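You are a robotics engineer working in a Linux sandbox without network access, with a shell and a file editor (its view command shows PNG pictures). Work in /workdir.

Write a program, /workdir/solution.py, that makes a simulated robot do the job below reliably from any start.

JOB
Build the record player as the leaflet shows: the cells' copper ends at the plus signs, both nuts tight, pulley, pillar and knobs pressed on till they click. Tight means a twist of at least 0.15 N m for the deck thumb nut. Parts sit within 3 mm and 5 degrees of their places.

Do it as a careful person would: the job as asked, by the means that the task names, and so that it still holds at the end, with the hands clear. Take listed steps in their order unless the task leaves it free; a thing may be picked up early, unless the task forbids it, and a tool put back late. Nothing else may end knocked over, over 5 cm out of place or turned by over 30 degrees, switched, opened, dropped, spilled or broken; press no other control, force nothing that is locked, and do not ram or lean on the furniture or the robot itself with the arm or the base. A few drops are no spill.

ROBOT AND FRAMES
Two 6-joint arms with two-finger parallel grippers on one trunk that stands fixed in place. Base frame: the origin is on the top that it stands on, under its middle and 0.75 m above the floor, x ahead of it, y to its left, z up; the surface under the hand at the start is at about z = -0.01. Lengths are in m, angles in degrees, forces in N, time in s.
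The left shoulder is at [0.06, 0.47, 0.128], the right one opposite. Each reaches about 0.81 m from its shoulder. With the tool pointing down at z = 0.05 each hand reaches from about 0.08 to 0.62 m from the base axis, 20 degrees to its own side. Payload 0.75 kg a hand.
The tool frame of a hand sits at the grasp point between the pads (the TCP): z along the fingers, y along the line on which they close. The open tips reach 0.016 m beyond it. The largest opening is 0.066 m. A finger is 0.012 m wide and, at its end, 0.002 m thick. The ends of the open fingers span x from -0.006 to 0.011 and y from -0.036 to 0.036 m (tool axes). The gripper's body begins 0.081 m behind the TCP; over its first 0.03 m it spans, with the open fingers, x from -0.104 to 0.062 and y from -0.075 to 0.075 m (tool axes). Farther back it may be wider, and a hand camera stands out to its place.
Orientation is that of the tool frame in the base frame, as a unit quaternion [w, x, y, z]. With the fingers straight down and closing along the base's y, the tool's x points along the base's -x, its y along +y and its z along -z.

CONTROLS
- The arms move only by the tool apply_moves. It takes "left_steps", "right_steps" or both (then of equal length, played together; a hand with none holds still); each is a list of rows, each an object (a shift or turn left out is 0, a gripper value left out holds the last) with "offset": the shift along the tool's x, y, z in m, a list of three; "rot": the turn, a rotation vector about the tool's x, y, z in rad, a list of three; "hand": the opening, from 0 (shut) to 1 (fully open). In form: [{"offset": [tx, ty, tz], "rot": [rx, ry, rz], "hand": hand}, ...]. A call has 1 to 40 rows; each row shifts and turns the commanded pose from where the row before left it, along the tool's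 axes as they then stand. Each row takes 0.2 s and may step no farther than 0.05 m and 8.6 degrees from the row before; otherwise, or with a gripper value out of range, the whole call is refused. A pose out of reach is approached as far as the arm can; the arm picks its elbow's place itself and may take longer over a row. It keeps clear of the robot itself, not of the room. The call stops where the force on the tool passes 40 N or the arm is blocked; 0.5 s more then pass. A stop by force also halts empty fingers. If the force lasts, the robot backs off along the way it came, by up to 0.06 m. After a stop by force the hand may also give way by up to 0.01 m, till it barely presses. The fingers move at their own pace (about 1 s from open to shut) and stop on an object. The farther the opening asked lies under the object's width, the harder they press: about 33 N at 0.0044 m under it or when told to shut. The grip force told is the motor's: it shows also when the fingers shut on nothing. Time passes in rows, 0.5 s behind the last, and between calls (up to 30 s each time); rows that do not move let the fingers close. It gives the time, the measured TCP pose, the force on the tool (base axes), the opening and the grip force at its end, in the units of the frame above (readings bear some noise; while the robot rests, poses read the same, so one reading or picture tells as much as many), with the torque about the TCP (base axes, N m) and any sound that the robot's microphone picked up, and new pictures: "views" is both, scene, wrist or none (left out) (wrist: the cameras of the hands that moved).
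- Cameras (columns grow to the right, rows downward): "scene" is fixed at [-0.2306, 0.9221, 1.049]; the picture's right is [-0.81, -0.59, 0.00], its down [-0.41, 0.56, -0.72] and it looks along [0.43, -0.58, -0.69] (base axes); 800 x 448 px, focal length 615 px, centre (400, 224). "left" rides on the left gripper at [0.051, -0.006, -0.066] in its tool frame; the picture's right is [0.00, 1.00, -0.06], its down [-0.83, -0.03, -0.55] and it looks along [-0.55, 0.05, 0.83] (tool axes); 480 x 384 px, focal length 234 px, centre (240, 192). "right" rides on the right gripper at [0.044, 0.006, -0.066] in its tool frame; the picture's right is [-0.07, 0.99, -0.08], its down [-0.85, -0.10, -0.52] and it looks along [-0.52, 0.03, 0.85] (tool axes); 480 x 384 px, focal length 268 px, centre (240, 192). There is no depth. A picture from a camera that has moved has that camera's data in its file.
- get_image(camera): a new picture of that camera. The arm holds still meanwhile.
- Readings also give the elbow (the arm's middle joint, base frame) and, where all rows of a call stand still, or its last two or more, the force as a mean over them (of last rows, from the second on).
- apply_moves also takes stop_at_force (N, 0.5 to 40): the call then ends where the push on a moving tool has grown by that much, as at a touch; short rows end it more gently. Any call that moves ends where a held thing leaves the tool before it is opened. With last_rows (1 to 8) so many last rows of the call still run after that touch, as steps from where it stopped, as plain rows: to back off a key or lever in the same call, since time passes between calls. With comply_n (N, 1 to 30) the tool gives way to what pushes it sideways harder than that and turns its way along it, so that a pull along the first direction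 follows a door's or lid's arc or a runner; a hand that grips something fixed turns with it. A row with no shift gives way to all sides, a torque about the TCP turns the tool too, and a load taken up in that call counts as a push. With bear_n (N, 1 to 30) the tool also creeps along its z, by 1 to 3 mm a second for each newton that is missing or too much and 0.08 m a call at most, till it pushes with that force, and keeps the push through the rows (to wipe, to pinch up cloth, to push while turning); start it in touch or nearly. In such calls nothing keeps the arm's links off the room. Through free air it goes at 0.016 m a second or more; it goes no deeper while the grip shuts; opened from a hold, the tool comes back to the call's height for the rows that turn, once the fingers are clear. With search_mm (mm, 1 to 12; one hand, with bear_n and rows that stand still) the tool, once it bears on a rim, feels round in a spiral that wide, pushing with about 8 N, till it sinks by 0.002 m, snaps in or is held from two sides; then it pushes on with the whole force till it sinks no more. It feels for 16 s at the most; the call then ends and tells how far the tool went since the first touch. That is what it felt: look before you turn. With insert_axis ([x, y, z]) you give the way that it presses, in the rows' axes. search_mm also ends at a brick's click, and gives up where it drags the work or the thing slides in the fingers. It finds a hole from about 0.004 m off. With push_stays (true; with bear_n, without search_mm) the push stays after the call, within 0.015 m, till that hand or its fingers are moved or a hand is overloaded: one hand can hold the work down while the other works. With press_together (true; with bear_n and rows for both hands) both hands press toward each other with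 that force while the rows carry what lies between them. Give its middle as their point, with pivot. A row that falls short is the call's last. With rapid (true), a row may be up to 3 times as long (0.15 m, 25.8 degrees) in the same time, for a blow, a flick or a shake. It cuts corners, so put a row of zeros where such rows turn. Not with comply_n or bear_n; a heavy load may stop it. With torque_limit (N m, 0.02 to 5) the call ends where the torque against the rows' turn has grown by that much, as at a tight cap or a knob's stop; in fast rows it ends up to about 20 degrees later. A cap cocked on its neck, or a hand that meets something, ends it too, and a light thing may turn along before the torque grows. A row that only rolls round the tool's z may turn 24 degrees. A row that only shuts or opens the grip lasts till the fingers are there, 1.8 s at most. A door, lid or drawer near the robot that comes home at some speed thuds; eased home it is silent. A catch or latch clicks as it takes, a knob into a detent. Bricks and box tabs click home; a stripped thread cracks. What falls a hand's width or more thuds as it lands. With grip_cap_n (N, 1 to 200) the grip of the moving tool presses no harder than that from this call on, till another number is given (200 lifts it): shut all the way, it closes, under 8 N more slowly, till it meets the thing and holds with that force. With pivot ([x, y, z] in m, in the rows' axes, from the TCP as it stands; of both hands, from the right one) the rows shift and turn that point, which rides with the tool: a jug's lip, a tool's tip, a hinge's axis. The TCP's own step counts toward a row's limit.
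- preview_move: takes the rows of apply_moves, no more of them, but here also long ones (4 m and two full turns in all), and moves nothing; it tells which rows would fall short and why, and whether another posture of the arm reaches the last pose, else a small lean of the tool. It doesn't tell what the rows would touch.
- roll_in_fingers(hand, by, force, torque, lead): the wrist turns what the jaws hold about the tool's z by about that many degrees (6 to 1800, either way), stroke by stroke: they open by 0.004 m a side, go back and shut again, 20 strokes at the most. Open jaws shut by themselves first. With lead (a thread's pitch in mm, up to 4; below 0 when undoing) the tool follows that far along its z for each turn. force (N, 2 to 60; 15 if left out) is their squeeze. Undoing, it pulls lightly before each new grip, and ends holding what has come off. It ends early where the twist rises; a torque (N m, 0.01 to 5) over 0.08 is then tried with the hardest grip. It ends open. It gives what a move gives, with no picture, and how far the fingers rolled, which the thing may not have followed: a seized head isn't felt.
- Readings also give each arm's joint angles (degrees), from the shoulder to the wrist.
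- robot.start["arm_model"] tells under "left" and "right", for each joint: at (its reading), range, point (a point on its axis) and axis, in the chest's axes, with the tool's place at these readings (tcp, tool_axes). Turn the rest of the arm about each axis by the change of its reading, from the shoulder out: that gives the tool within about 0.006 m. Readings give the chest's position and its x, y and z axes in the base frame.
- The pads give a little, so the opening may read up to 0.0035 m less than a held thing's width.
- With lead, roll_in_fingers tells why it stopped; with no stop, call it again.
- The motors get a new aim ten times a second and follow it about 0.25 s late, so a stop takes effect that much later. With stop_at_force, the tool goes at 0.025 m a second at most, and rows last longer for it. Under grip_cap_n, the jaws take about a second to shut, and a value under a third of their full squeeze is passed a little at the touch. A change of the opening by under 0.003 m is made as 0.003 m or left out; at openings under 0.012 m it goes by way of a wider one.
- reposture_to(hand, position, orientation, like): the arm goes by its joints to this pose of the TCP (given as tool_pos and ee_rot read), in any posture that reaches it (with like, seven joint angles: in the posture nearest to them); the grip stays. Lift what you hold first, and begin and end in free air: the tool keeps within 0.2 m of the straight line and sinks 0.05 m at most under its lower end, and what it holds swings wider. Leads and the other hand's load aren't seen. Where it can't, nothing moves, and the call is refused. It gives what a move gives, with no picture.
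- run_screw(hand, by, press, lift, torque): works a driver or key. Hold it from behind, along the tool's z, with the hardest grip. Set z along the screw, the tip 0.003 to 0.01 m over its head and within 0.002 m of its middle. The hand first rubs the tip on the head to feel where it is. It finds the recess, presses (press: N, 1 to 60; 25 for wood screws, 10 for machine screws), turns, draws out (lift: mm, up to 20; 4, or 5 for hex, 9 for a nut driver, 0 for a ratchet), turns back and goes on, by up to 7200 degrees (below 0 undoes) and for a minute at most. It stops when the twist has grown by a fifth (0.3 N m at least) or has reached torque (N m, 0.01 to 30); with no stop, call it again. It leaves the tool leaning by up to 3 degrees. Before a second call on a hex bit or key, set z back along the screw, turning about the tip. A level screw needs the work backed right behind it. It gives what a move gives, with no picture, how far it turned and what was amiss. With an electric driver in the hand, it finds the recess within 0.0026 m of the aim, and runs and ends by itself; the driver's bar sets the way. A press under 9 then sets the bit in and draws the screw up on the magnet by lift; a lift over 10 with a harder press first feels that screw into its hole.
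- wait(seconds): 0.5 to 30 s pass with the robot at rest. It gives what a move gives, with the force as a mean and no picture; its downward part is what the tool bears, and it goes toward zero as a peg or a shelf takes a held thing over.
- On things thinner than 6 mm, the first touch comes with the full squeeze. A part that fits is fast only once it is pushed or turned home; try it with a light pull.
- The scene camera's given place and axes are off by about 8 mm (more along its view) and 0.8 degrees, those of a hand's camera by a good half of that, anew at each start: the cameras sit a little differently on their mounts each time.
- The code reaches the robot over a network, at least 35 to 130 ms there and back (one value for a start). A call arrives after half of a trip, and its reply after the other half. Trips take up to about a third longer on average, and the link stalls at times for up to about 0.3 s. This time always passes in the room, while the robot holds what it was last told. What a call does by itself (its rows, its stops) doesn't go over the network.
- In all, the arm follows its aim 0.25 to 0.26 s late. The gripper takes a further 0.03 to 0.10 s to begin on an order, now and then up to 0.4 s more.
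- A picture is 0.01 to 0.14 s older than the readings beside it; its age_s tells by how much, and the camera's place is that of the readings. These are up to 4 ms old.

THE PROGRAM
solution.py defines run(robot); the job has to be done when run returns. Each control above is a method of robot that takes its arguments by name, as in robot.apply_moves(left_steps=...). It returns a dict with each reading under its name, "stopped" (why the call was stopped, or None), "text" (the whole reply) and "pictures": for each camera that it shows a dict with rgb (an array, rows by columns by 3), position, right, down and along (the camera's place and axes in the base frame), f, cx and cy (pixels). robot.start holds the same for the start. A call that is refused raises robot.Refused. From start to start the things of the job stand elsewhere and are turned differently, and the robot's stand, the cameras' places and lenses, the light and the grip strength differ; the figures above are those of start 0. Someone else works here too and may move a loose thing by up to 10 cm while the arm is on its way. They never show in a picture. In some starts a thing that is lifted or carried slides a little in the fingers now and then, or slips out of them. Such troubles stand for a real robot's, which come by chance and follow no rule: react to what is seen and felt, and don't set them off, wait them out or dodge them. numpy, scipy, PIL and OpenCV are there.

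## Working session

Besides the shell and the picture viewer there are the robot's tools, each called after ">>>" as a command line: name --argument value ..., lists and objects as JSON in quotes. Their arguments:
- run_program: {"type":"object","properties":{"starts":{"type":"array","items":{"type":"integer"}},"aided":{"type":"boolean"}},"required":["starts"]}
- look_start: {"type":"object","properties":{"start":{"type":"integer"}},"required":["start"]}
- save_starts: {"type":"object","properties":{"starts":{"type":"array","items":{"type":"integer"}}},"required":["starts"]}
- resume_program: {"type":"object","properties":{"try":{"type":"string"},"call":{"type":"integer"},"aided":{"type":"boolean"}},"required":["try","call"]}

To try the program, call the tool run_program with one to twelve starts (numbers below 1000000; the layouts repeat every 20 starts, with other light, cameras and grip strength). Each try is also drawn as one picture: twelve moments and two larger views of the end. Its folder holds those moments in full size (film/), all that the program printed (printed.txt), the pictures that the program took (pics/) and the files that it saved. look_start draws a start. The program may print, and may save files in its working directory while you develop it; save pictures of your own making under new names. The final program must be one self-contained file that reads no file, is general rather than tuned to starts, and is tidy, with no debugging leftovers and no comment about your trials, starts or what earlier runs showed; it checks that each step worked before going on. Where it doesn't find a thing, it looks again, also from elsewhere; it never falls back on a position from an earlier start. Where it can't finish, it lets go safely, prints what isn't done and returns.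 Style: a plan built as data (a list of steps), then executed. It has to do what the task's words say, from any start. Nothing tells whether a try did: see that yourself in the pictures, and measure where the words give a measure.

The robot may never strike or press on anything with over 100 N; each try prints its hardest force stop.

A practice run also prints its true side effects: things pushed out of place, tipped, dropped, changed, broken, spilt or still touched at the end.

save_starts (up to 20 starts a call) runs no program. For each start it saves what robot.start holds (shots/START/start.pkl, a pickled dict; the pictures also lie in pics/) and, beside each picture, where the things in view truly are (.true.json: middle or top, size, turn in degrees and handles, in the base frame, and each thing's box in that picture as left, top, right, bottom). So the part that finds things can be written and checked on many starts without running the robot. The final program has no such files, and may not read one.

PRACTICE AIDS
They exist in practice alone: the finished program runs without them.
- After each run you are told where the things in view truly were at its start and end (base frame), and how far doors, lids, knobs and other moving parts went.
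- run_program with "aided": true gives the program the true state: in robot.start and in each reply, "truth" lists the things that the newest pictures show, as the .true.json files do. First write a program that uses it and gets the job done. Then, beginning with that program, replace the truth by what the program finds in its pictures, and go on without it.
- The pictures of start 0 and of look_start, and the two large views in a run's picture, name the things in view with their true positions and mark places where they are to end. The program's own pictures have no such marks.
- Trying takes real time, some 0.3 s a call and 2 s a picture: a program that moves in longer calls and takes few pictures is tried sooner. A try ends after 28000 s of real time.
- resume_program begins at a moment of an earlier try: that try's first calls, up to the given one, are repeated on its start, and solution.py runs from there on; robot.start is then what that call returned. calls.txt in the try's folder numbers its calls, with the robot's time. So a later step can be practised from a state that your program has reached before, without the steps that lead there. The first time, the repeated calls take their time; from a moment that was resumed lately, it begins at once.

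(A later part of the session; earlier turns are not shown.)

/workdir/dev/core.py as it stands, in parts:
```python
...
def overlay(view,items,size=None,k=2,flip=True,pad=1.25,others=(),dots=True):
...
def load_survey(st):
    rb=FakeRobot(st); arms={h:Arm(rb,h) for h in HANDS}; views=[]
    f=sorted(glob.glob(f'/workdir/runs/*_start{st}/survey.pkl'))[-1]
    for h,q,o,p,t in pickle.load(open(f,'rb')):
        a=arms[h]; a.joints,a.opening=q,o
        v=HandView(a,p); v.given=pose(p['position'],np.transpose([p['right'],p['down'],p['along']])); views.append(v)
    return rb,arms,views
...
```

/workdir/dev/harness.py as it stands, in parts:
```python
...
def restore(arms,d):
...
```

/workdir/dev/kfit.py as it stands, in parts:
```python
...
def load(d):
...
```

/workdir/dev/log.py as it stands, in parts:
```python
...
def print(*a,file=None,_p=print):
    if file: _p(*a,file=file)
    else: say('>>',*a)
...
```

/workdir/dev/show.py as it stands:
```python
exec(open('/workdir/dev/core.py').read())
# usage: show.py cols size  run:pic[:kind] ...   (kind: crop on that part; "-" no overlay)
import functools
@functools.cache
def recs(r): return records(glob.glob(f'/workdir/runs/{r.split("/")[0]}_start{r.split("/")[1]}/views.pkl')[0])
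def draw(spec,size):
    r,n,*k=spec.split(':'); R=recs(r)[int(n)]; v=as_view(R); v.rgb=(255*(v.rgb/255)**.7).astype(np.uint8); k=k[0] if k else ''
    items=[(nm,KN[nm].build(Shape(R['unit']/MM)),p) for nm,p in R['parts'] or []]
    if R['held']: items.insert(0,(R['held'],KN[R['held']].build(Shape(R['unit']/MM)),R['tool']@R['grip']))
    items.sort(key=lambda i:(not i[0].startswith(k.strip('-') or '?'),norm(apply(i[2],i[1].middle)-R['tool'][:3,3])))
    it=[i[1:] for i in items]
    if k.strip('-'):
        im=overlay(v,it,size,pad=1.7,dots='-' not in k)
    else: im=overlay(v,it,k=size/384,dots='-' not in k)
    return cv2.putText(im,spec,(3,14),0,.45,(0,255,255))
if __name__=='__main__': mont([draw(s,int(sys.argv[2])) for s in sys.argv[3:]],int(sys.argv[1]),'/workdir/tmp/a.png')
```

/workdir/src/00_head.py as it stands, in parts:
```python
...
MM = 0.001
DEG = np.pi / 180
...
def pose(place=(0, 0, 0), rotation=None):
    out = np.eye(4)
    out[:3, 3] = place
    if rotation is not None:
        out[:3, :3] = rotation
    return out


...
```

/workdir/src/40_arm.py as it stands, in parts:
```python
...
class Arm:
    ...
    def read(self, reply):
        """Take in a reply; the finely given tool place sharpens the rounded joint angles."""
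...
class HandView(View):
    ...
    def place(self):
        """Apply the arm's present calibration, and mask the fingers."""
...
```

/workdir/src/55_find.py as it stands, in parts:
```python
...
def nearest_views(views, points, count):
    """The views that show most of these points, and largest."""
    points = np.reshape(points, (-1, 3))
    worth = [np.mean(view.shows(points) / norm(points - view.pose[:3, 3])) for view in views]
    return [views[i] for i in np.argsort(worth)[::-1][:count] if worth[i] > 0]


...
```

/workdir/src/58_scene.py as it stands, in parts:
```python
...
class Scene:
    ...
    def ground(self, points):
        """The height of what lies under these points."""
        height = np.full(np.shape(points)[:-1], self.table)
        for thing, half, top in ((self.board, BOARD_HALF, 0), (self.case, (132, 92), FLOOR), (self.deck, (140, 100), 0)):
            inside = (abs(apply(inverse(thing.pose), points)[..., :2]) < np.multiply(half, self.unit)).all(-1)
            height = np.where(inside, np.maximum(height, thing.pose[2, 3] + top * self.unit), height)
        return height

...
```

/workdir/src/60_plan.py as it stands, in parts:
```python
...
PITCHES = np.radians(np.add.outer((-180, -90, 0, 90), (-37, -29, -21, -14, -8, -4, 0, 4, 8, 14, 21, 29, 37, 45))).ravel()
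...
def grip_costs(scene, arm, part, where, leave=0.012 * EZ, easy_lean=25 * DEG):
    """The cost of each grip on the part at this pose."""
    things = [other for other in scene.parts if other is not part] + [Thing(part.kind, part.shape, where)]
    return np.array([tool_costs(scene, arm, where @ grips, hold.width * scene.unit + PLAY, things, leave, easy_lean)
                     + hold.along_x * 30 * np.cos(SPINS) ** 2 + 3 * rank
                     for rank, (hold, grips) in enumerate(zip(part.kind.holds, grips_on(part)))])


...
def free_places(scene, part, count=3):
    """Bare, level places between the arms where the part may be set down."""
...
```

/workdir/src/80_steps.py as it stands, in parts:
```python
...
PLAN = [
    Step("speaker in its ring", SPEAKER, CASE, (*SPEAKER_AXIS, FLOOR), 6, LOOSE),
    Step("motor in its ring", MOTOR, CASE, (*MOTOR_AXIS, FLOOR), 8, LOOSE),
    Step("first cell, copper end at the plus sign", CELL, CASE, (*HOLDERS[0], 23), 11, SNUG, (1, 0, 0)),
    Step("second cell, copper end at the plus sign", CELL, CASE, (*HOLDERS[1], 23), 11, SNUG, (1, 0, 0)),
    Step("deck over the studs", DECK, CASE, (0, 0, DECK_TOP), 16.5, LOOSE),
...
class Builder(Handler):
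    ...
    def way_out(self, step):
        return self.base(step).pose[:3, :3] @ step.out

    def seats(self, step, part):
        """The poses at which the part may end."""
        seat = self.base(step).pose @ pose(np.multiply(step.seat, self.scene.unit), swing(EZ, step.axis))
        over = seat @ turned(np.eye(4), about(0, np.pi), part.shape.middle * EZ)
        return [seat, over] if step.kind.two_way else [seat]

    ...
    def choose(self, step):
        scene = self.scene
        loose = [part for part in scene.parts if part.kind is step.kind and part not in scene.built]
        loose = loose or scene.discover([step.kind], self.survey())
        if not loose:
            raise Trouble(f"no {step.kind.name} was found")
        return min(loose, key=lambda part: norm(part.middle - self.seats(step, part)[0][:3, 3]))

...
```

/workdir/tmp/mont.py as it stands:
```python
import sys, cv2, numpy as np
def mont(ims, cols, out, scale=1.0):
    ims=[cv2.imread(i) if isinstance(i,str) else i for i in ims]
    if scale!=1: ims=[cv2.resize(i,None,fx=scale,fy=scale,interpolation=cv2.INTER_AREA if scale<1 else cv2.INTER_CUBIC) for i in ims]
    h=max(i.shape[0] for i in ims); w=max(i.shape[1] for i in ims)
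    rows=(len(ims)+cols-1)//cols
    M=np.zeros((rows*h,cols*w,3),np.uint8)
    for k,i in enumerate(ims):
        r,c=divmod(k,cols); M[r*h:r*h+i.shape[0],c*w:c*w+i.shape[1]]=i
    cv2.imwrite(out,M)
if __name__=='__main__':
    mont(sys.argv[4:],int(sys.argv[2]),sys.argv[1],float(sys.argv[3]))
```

```bash
cd /workdir && for s in 4 6; do awk '/rise [567]/{p=1} /bore 37/{if(p)print ""; p=0} p&&/^      c/{printf "%s %s %s/%s; ",$2,$3,$4,$6}' runs/018_start$s/out.txt | tr -d '[]'; done; for s in 9 16; do echo "== $s"; grep -v "^      c\|^    g" runs/018_start$s/out.txt | cut -c1-150 | sed 's/^ *//' | tail -n +9 | head -75; done
```

```text
-0.4 0.4 -1.4/-1; 0.1 0.3 -3.8/2; 0.3 0.2 -3.9/6; -0.4 1.2 -7.4/5; -0.5 1.2 -7.4/4; -0.5 1.2 -7.4/6; -0.6 1.6 -8.1/11; -0.7 1.5 -8.4/11; -1.0 1.9 -8.5/18; -1.1 1.7 -8.8/22; -0.9 1.2 -9.9/22; -0.9 0.9 -10.1/29; 
-0.9 0.1 -1.4/-2; -0.6 0.2 -2.8/6; -0.2 -0.3 -2.7/2; 0.2 -0.6 -4.2/5; 0.3 -0.8 -4.2/4; 0.4 -1.4 -7.0/12; -0.1 -1.4 -7.7/5; -0.3 -1.1 -7.6/8; -0.4 -0.9 -7.6/10; -0.7 -1.1 -7.9/14; -0.8 -1.0 -7.9/20; -0.8 -0.9 -7.9/25; -0.8 -0.9 -7.9/27; -1.1 -0.7 -8.0/31; 
-0.2 -0.1 -2.3/4; -0.2 -0.3 -2.4/3; -1.2 0.7 -8.3/5; -2.0 1.4 -8.8/-1; -2.4 1.9 -9.1/3; -2.4 1.9 -9.0/10; -2.4 1.7 -9.3/14; -2.6 1.5 -9.4/15; -2.6 1.4 -9.8/19; -4.0 1.7 -10.6/20; -4.2 1.9 -10.7/22; -4.4 1.9 -10.8/28; 
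0.6 -1.1 -0.2/0; 0.5 -1.3 -2.3/4; 1.0 -1.5 -2.5/2; 2.1 -1.8 -4.0/8; 2.2 -1.8 -4.2/7; 5.8 -0.7 -8.9/12; 6.5 -0.6 -9.3/11; 6.8 -0.3 -9.7/15; 8.1 0.1 -10.1/22; 13.3 4.6 -19.0/19; 
== 9
measure deck  0.67 moved [0.8 1.9 -0.2] tilt 0 pic 6
rise 0.2
truth deck [-1.3 0.7 63.2] tilt 0 yaw -105.0 case [0.37, -0.013] -105.0
STEP 5 first nut tight call 34 t 57.3 real 93
measure nut  0.69 moved [-0.0 -0.0 -0.3] tilt 0 pic 8
follow [0.2 -0.1 0.1] 0.76 pic 9
picked right lean 0 off [-0.0 0.0 -1.2] w 22.7/23.7 28N
sight deck 0.71 [1.0 0.4 0.2]
sight deck 0.75 [0.1 -0.1 -0.0]
IN pecks 1 at [-0.3 0.1 -4.4] lean 1
bore 7.0  went 1.9 left 10.3 F 8
sight deck 0.76 [0.3 -0.7 -0.1]
measure nut  0.73 moved [-0.4 -0.1 0.1] tilt 0 pic 13
rise 5.5
truth nut [122.2 -81.7 63.2] tilt 0 yaw 125.0 case [0.37, -0.013] -105.0
follow [-0.0 -0.5 -0.0] 0.76 pic 14
follow [0.4 0.3 0.0] 0.69 pic 15
n roll 159.7 twist 0.15 [3.5 4.7 -3.8] w23.0 11N [272.3 -102.8 69.4]
follow [0.0 0.0 0.1] 0.68 pic 16
n roll 160.0 twist 0.13 [3.1 3.6 -4.8] w22.7 10N [272.0 -103.0 68.3]
follow [-0.1 -0.3 0.1] 0.66 pic 17
n roll 160.0 twist 0.10 [4.1 6.4 -4.5] w23.0 11N [272.4 -103.1 67.5]
follow [-0.1 -0.1 0.1] 0.65 pic 18
n roll 160.1 twist 0.10 [2.8 3.8 -2.1] w23.0 10N [272.3 -103.1 67.5]
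follow [0.1 -0.3 0.1] 0.69 pic 19
n roll 159.8 twist 0.11 [5.1 4.8 -1.9] w22.7 10N [272.1 -103.6 66.4]
follow [0.1 -0.0 0.0] 0.66 pic 20
n roll 160.1 twist 0.15 [5.0 6.9 1.6] w23.0 10N [272.2 -102.9 66.1]
follow [0.2 -0.0 0.0] 0.68 pic 21
n roll 159.9 twist 0.31 [4.0 5.2 -1.0] w22.7 11N [272.5 -102.9 65.9]
follow [-0.3 -0.1 -0.0] 0.67 pic 22
n roll 160.0 twist 0.26 [5.4 6.1 1.0] w22.7 11N [272.2 -103.3 66.0]
follow [0.1 -0.1 -0.0] 0.69 pic 23
n roll 160.1 twist 0.24 [4.6 6.2 -1.4] w22.7 11N [272.5 -102.6 66.0]
follow [-0.2 -0.0 -0.0] 0.67 pic 24
n roll 159.8 twist 0.25 [3.5 4.1 -0.7] w23.0 10N [272.0 -103.2 65.8]
follow [0.1 0.0 -0.0] 0.70 pic 25
n roll 159.8 twist 0.25 [2.4 3.0 -3.0] w23.0 10N [271.9 -103.8 65.5]
follow [0.0 0.0 -0.0] 0.69 pic 26
TEXT stopped in row 17 (right hand): the held thing left the tool
n roll 160.4 twist -0.02 [-1.6 -1.6 0.1] w0.0 0N [268.0 -110.0 65.6]
>> first nut tight: stopped in row 17 (right hand): the held thing left the tool; the commanded pose is now the measured one; looking again
measure deck  0.74 moved [1.1 7.0 0.2] tilt 0 pic 28
sight deck 0.75 [0.6 0.0 -0.1]
measure nut  0.71 moved [-1.4 11.2 0.6] tilt 0 pic 30
rise 0.4
truth nut [122.2 -82.7 56.9] tilt 0 yaw -89.0 case [0.372, -0.006] -107.0
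== 16
measure deck  0.45 moved [0.6 -0.2 0.0] tilt 0 pic 6
rise 0.2
truth deck [-0.7 -1.3 63.3] tilt 0 yaw -105.0 case [0.402, 0.003] -105.0
STEP 6 second nut tight call 36 t 58.0 real 93
measure nut  0.59 moved [-0.0 0.1 0.1] tilt 0 pic 8
follow [-0.0 0.1 0.1] 0.65 pic 9
picked right lean 0 off [0.4 -0.1 -0.5] w 23.4/24.5 23N
put down at [183.1 -60.0 6.1] tilt 0
measure nut  0.69 moved [0.0 0.1 0.1] tilt 0 pic 12
follow [0.1 -0.7 0.1] 0.69 pic 13
picked left lean 8 off [-0.7 0.0 0.3] w 23.4/24.5 24N
sight deck 0.71 [-0.5 1.0 -0.2]
sight deck 0.55 [-0.7 0.3 -0.2]
IN pecks 1 at [0.9 -0.6 -4.3] lean 8
bore 7.0  went 1.0 left 11.7 F 7
sight deck 0.76 [0.8 0.3 0.3]
measure nut  0.78 moved [0.5 -0.2 0.2] tilt 0 pic 17
rise 6.6
truth nut [-121.5 82.7 63.3] tilt 0 yaw 124.0 case [0.401, 0.003] -105.0
follow [0.3 -0.3 -0.1] 0.62 pic 18
follow [-0.3 0.1 -0.1] 0.63 pic 19
n roll 159.5 twist 0.12 [13.3 -9.7 1.8] w23.4 11N [512.1 100.0 68.1]
follow [0.2 0.4 -0.1] 0.66 pic 20
n roll 159.7 twist 0.11 [11.6 -10.1 2.6] w23.4 11N [510.4 100.5 68.0]
follow [-0.1 -0.0 -0.0] 0.60 pic 21
TEXT stopped in row 5 (left hand): the torque grew by the amount asked
n roll -102.6 twist -0.14 [-0.5 0.9 -0.2] w24.1 12N [512.9 99.9 64.3]
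n roll -103.0 twist -0.10 [3.8 -2.6 1.0] w23.8 23N [513.0 99.9 64.3]
n roll -101.9 twist 0.16 [-5.2 3.7 -1.2] w23.8 24N [512.9 99.9 64.3]
n roll -100.7 twist 0.10 [-0.3 -1.0 -0.3] w23.8 23N [512.9 100.0 64.3]
n roll -99.0 twist 0.12 [-5.9 3.6 -2.4] w23.8 24N [512.9 99.9 64.3]
n roll -97.4 twist 0.14 [-5.7 4.2 -2.2] w23.8 24N [513.0 99.9 64.3]
n roll -96.1 twist 0.14 [-5.3 3.8 -2.6] w23.8 24N [513.0 99.9 64.3]
n roll -94.5 twist 0.15 [-6.6 3.4 -3.0] w23.8 24N [513.0 99.9 64.3]
n roll -92.9 twist 0.13 [-6.4 4.5 -2.8] w23.8 23N [512.9 99.9 64.3]
n roll -91.7 twist 0.15 [1.8 -0.4 -1.5] w23.8 24N [512.9 100.0 64.4]
n roll -90.1 twist 0.14 [-5.2 3.6 -3.9] w23.8 24N [512.9 100.0 64.4]
n roll -88.6 twist 0.13 [-0.2 -0.7 -1.3] w23.8 24N [512.9 100.0 64.4]
n roll -86.9 twist 0.13 [0.3 -0.8 -1.5] w23.8 24N [512.8 100.0 64.4]
n roll -85.6 twist 0.13 [-4.7 3.6 -2.6] w23.8 23N [512.9 99.9 64.4]
n roll -83.8 twist 0.17 [-6.3 3.4 -3.2] w23.8 24N [512.9 100.0 64.4]
n roll -82.5 twist 0.12 [2.0 -1.7 -1.3] w23.8 24N [512.8 100.0 64.4]
n roll -81.3 twist 0.14 [1.8 -2.6 -0.9] w23.8 23N [512.8 100.0 64.4]
n roll -79.4 twist 0.11 [-6.0 3.5 -3.5] w23.8 23N [512.9 99.9 64.3]
n roll -78.0 twist 0.13 [-4.4 2.7 -3.7] w23.8 24N [512.9 99.9 64.3]
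n roll -76.7 twist 0.13 [1.5 -2.1 -1.5] w23.8 24N [512.9 99.9 64.3]
n roll -74.9 twist 0.16 [0.5 -1.2 -1.9] w23.8 24N [513.0 99.9 64.3]
n roll -73.5 twist 0.14 [-4.0 1.7 -2.5] w23.8 24N [512.9 99.9 64.3]
tighten False twist 0.14 after 29 deg
follow [-0.4 0.5 0.1] 0.60 pic 22
n roll 159.2 twist 0.11 [13.5 -10.9 3.1] w23.8 12N [511.7 100.0 63.7]
follow [-0.0 0.1 0.1] 0.59 pic 23
n roll 159.6 twist 0.11 [13.7 -10.3 0.7] w23.8 12N [511.9 100.0 61.4]
follow [0.1 -0.1 0.1] 0.63 pic 24
n roll 159.4 twist 0.07 [12.6 -10.5 2.9] w23.4 11N [511.7 99.8 61.8]
follow [-0.1 0.1 0.1] 0.62 pic 25
n roll 159.7 twist 0.12 [14.5 -11.1 2.2] w23.4 12N [511.7 100.0 60.9]
follow [-0.0 -0.3 0.0] 0.67 pic 26
n roll 159.3 twist 0.11 [14.3 -11.9 1.2] w23.4 11N [512.2 99.8 59.8]
follow [0.4 -0.4 -0.1] 0.64 pic 27
TEXT stopped in row 9 (left hand): the held thing left the tool
n roll -5.4 twist -0.02 [2.4 -2.0 0.7] w0.0 19N [511.6 102.8 61.0]
>> second nut tight: stopped in row 9 (left hand): the held thing left the tool; the commanded pose is now the measured one; looking again
measure deck  0.76 moved [8.7 -1.9 0.4] tilt 0 pic 29
sight deck 0.80 [0.1 0.5 0.1]
measure nut  0.71 moved [15.9 -8.3 0.4] tilt 0 pic 31
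rise -0.2
truth nut [-121.6 83.4 57.2] tilt 0 yaw -94.0 case [0.411, 0.003] -109.0
```

```bash
cd /workdir && for s in 0 12 18; do echo "== $s"; grep -v "^      c\|^    [fs]" runs/018_start$s/out.txt | cut -c1-130 | sed 's/^ *//; s/ case \[.*//' | grep -v "grip moved \[-\?0\.. -\?0\.. -\?0\..\]"; done
```

```text
== 0
STEP 4 deck over the studs call 2 t 1.5 real 0
measure deck  0.86 moved [-0.2 0.1 0.1] tilt 0 pic 1
picked left lean 0 off [0.7 0.1 0.0] w 22.6/22.7 33N
IN pecks 1 at [-0.8 0.4 -5.9] lean 0
bore 7.0  went 10.0 left 5.1 F 8
measure deck  0.36 moved [0.6 0.2 -0.2] tilt 0 pic 6
rise -0.1
truth deck [-1.0 -1.0 62.9] tilt 0 yaw -90.0
STEP 7 pillar pressed in call 33 t 55.8 real 83
measure pillar  0.43 moved [0.3 -0.3 1.1] tilt 90 pic 8
picked right lean 48 off [0.2 -0.1 0.1] w 19.7/21.3 33N
IN pecks 4 at [-0.0 0.4 -4.0] lean 45
TEXT heard: snap
bore 30.0 click went 5.8 left 4.9 F 22
STEP 13 tone arm on the pillar and in its rest call 79 t 133.1 real 250
measure tone arm  0.52 moved [1.2 -0.2 0.6] tilt 90 pic 13
picked left lean 0 off [-0.3 -0.0 0.5] w 5.3/5.8 33N
put down at [57.3 204.3 -1.6] tilt 90
measure tone arm  0.50 moved [0.3 0.9 -0.7] tilt 90 pic 17
picked left lean 0 off [0.4 -0.1 -0.7] w 5.3/5.8 33N
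put down at [57.3 204.3 -1.6] tilt 90
measure tone arm  0.48 moved [0.2 0.4 -0.3] tilt 90 pic 21
picked left lean 0 off [-0.4 -0.0 -0.6] w 5.3/5.8 33N
put down at [57.3 204.3 -1.6] tilt 90
measure tone arm  0.51 moved [0.3 -0.0 0.2] tilt 90 pic 25
picked left lean 0 off [-0.1 -0.0 -1.1] w 5.3/5.8 33N
put down at [57.3 204.3 -1.6] tilt 90
measure tone arm  0.51 moved [0.3 0.2 -0.1] tilt 90 pic 29
== 12
STEP 4 deck over the studs call 2 t 1.6 real 0
measure deck  0.75 moved [-0.2 -0.2 0.3] tilt 0 pic 1
picked left lean 8 off [-1.1 0.0 -0.9] w 21.8/22.0 33N
grip moved [1.6 0.1 0.8] [1.0 -0.3 -0.6] pic 3
IN pecks 1 at [-0.6 -0.6 -3.1] lean 8
bore 7.0  went 0.1 left 17.4 F 8
measure deck  0.71 moved [2.2 -1.3 -4.0] tilt 4 pic 6
picked left lean 14 off [-0.8 -0.0 0.7] w 21.8/22.0 33N
IN pecks 1 at [-1.0 0.4 -6.1] lean 12
bore 7.0  went 9.0 left 5.5 F 11
measure deck  0.68 moved [0.6 0.2 -0.3] tilt 0 pic 11
rise 0.3
truth deck [0.0 0.0 62.7] tilt 0 yaw -93.0
STEP 9 first knob pressed on call 62 t 97.3 real 158
measure knob  0.49 moved [-0.5 -0.1 0.8] tilt 0 pic 13
picked right lean 0 off [0.7 -0.0 -0.7] w 19.2/20.7 33N
IN pecks 1 at [-0.1 -0.0 -5.5] lean 0
TEXT heard: snap
bore 30.0 click went 4.2 left 3.8 F 19
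STEP 10 second knob pressed on call 90 t 154.9 real 248
measure knob FAILED 0.09 moved [0.0 0.0 0.0] tilt 90 pic 18
find_again knob True moved [0.2 0.1 1.1] pic 22
measure knob FAILED 0.23 moved [0.0 0.0 0.0] tilt 90 pic 24
find_again knob True moved [0.1 0.1 0.1] pic 28
measure knob  0.35 moved [-0.3 -0.6 0.8] tilt 90 pic 30
picked right lean 38 off [-0.9 0.0 -0.5] w 18.9/20.7 33N
IN pecks 3 at [-1.2 0.3 -4.3] lean 53
TEXT heard: snap
bore 30.0 click went 4.0 left 5.2 F 23
== 18
STEP 0 speaker in its ring call 2 t 1.5 real 0
measure speaker  0.59 moved [0.2 -0.5 -0.3] tilt 57 pic 1
picked right lean 29 off [-0.2 -0.1 -0.3] w 49.8/51.2 33N
put down at [117.0 180.0 -2.8] tilt 0
measure speaker  0.63 moved [-0.1 1.7 0.9] tilt 0 pic 5
picked left lean 4 off [0.6 0.1 -0.9] w 49.8/51.2 33N
IN pecks 1 at [-0.0 -0.7 -5.3] lean 3
bore 7.0  went 0.1 left 5.5 F 10
measure speaker  0.59 moved [-0.0 0.8 0.6] tilt 0 pic 10
rise 0.9
truth speaker [69.3 -20.2 23.3] tilt 0 yaw 167.0
STEP 4 deck over the studs call 55 t 105.8 real 128
measure deck  0.83 moved [-0.5 0.2 -0.4] tilt 0 pic 12
picked left lean 45 off [-0.4 -0.0 0.6] w 22.7/23.0 33N
IN pecks 1 at [-0.8 -0.2 -6.8] lean 46
bore 7.0  went 9.4 left 5.0 F 8
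measure deck  0.79 moved [-0.5 0.4 -0.1] tilt 0 pic 17
rise -0.2
truth deck [-1.0 0.2 62.9] tilt 0 yaw 103.0
```

```bash
cd /workdir && python3 dev/show.py 6 220 018/12:{17,18,23,24,29,30}:knob 018/12:{17,18,23,24,29,30}:knob- 018/12:{31,32,33,12,13,15}:knob-
```

```text
(no output)
```

View /workdir/tmp/a.png

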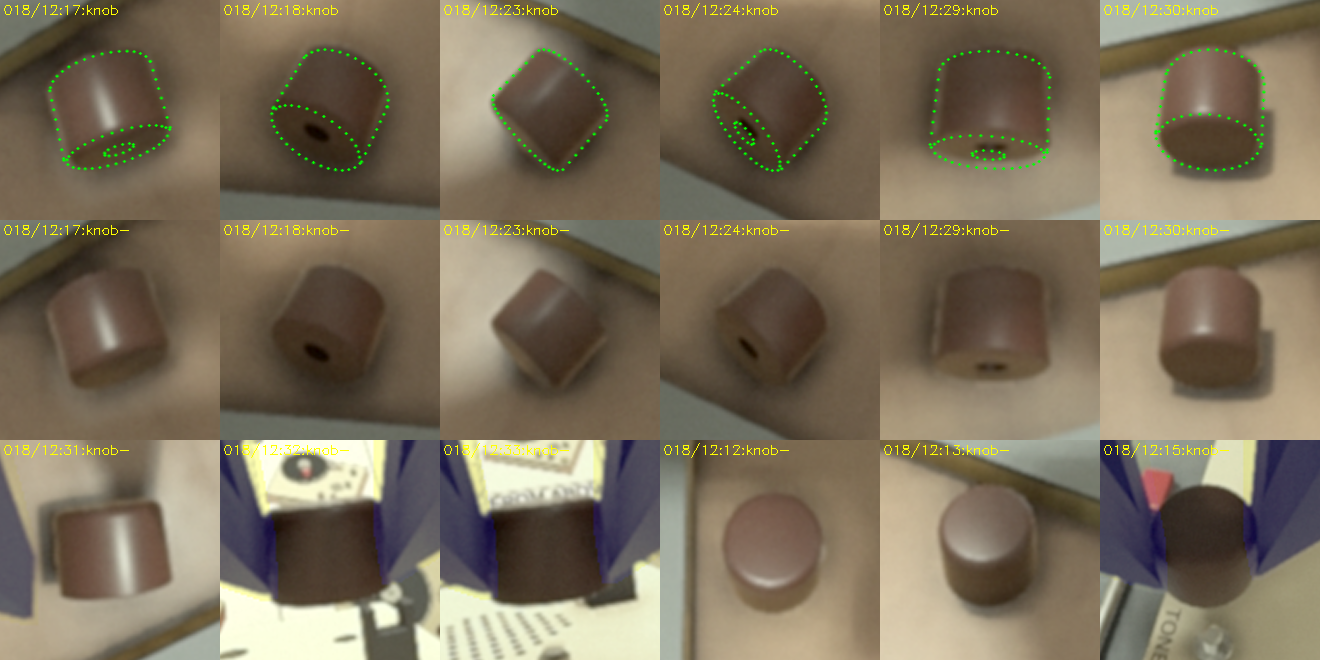

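```bash
cd /workdir && cat > /tmp/a.py <<'E'
exec(open('/workdir/dev/core.py').read()); exec(open('/workdir/dev/harness.py').read())
ims=[]
for st,i in ((2,7),(16,10),(18,9),(18,14)):
    rb,arms,views=load_survey(st); b=Builder.__new__(Builder); b.arms=A=list(arms.values()); sc=b.scene=restore(A,pickle.load(open(f'/workdir/tmp/scene{st}.pkl','rb')))
    for v in views: v.place()
    for step in PLAN[:i]:
        p=b.choose(step); p.pose=b.seats(step,p)[0]; sc.built.append(p)
    step=PLAN[i]; p=b.choose(step); leave=(step.depth+3)*MM*b.way_out(step)
    print(st,p.kind.name,p.middle,'axis',p.pose[:3,2],'ground',sc.ground(p.middle))
    for a in A:
        h=grip_costs(sc,a,p,p.pose).min(-1)[0]; s=np.min([grip_costs(sc,a,p,w,leave).min(-1)[0] for w in b.seats(step,p)],0)
        print(' ',a.name,'here',{round(PITCHES[k]/DEG):round(h[k]) for k in np.flatnonzero(np.isfinite(h))},'seat',{round(PITCHES[k]/DEG):round(s[k]) for k in np.flatnonzero(np.isfinite(s))})
    print('  free',np.round(free_places(sc,p),2).tolist())
    ims+=[overlay(v,[(p.shape,p.pose)],200,pad=3.5) for v in nearest_views(views,p.middle,2)]
mont(ims,8,'/workdir/tmp/a.png')
E
python3 /tmp/a.py | sed 's/: /:/g'
```

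```text
2 pillar [ 0.35 -0.3   0.02] axis [-0.49  0.87 -0.  ] ground 0.009117383529272802
  left here {} seat {-45:5, 45:4, 53:14}
  right here {} seat {-53:5, -45:4, -37:2, -29:1, -21:1, -14:0, -8:0, -4:0, 0:0, 4:0, 8:0, 14:0, 21:1, 29:1, 37:2, 45:4, 53:5}
  free [[0.22, -0.04, 0.01], [0.12, 0.01, -0.0], [0.24, -0.13, 0.01]]
16 knob [ 0.43 -0.42  0.  ] axis [-0.  0.  1.] ground -0.005617522209001598
  left here {} seat {-53:5, -45:4, -37:2, -29:2, -21:1, -14:0, -8:0, -4:1, 0:1, 4:1, 8:0, 14:0, 21:1, 29:1, 37:2, 45:4, 53:5}
  right here {-45:4, -37:2, -29:1, -21:1, -14:0, -8:0, -4:0, 0:0, 4:0, 8:0, 14:0, 21:1, 29:2, 37:3, 45:4} seat {-53:5, -45:4, -37:2, -29:1, -21:1, -14:0, -8:0, -4:0, 0:0, 4:0, 8:0, 14:0, 21:1, 29:1, 37:2, 45:4, 53:5}
  free [[0.2, 0.02, 0.01], [0.18, -0.06, 0.01], [0.29, 0.16, 0.01]]
18 knob [ 0.47 -0.43  0.01] axis [-0.81 -0.58 -0.  ] ground -0.002799900908299322
  left here {} seat {-53:5, -45:4, -37:2, -29:2, -21:1, -14:5, 21:1, 29:1, 37:2, 45:4, 53:10}
  right here {} seat {-45:4, -37:3, 29:5, 37:2, 45:3, 53:7}
  free [[0.26, -0.04, 0.01], [0.25, 0.04, 0.01], [0.15, 0.06, -0.0]]
18 counterweight [0.18 0.13 0.01] axis [0.09 1.   0.  ] ground -0.002799900908299322
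  left here {} seat {-217:5, -143:5, -135:4, -127:2, -119:2, -111:1, -104:0, -98:0, -94:0, -90:0, -86:0, -82:0, -76:0, -69:1, -61:2, -53:3, -45:4, -37:5, 37:5, 45:4, 53:2, 61:2, 69:1, 76:0, 82:0, 86:0, 90:0, 94:0, 98:0, 104:0, 111:1, 119:2, 127:3, 135:4}
  right here {} seat {-217:5, -143:5, -135:4, -127:2, -119:2, -111:1, -104:1, -98:3, -94:3, -90:3, -86:3, -82:1, -76:1, -69:1, -61:2, -53:2, -45:4, -37:5, 37:5, 45:4, 53:2, 61:2, 69:1, 76:1, 82:3, 86:3, 90:3, 94:3, 98:1, 104:1, 111:1, 119:2, 127:2, 135:4}
  free [[0.27, -0.04, 0.01], [0.25, 0.04, 0.01], [0.32, -0.13, 0.01]]
```

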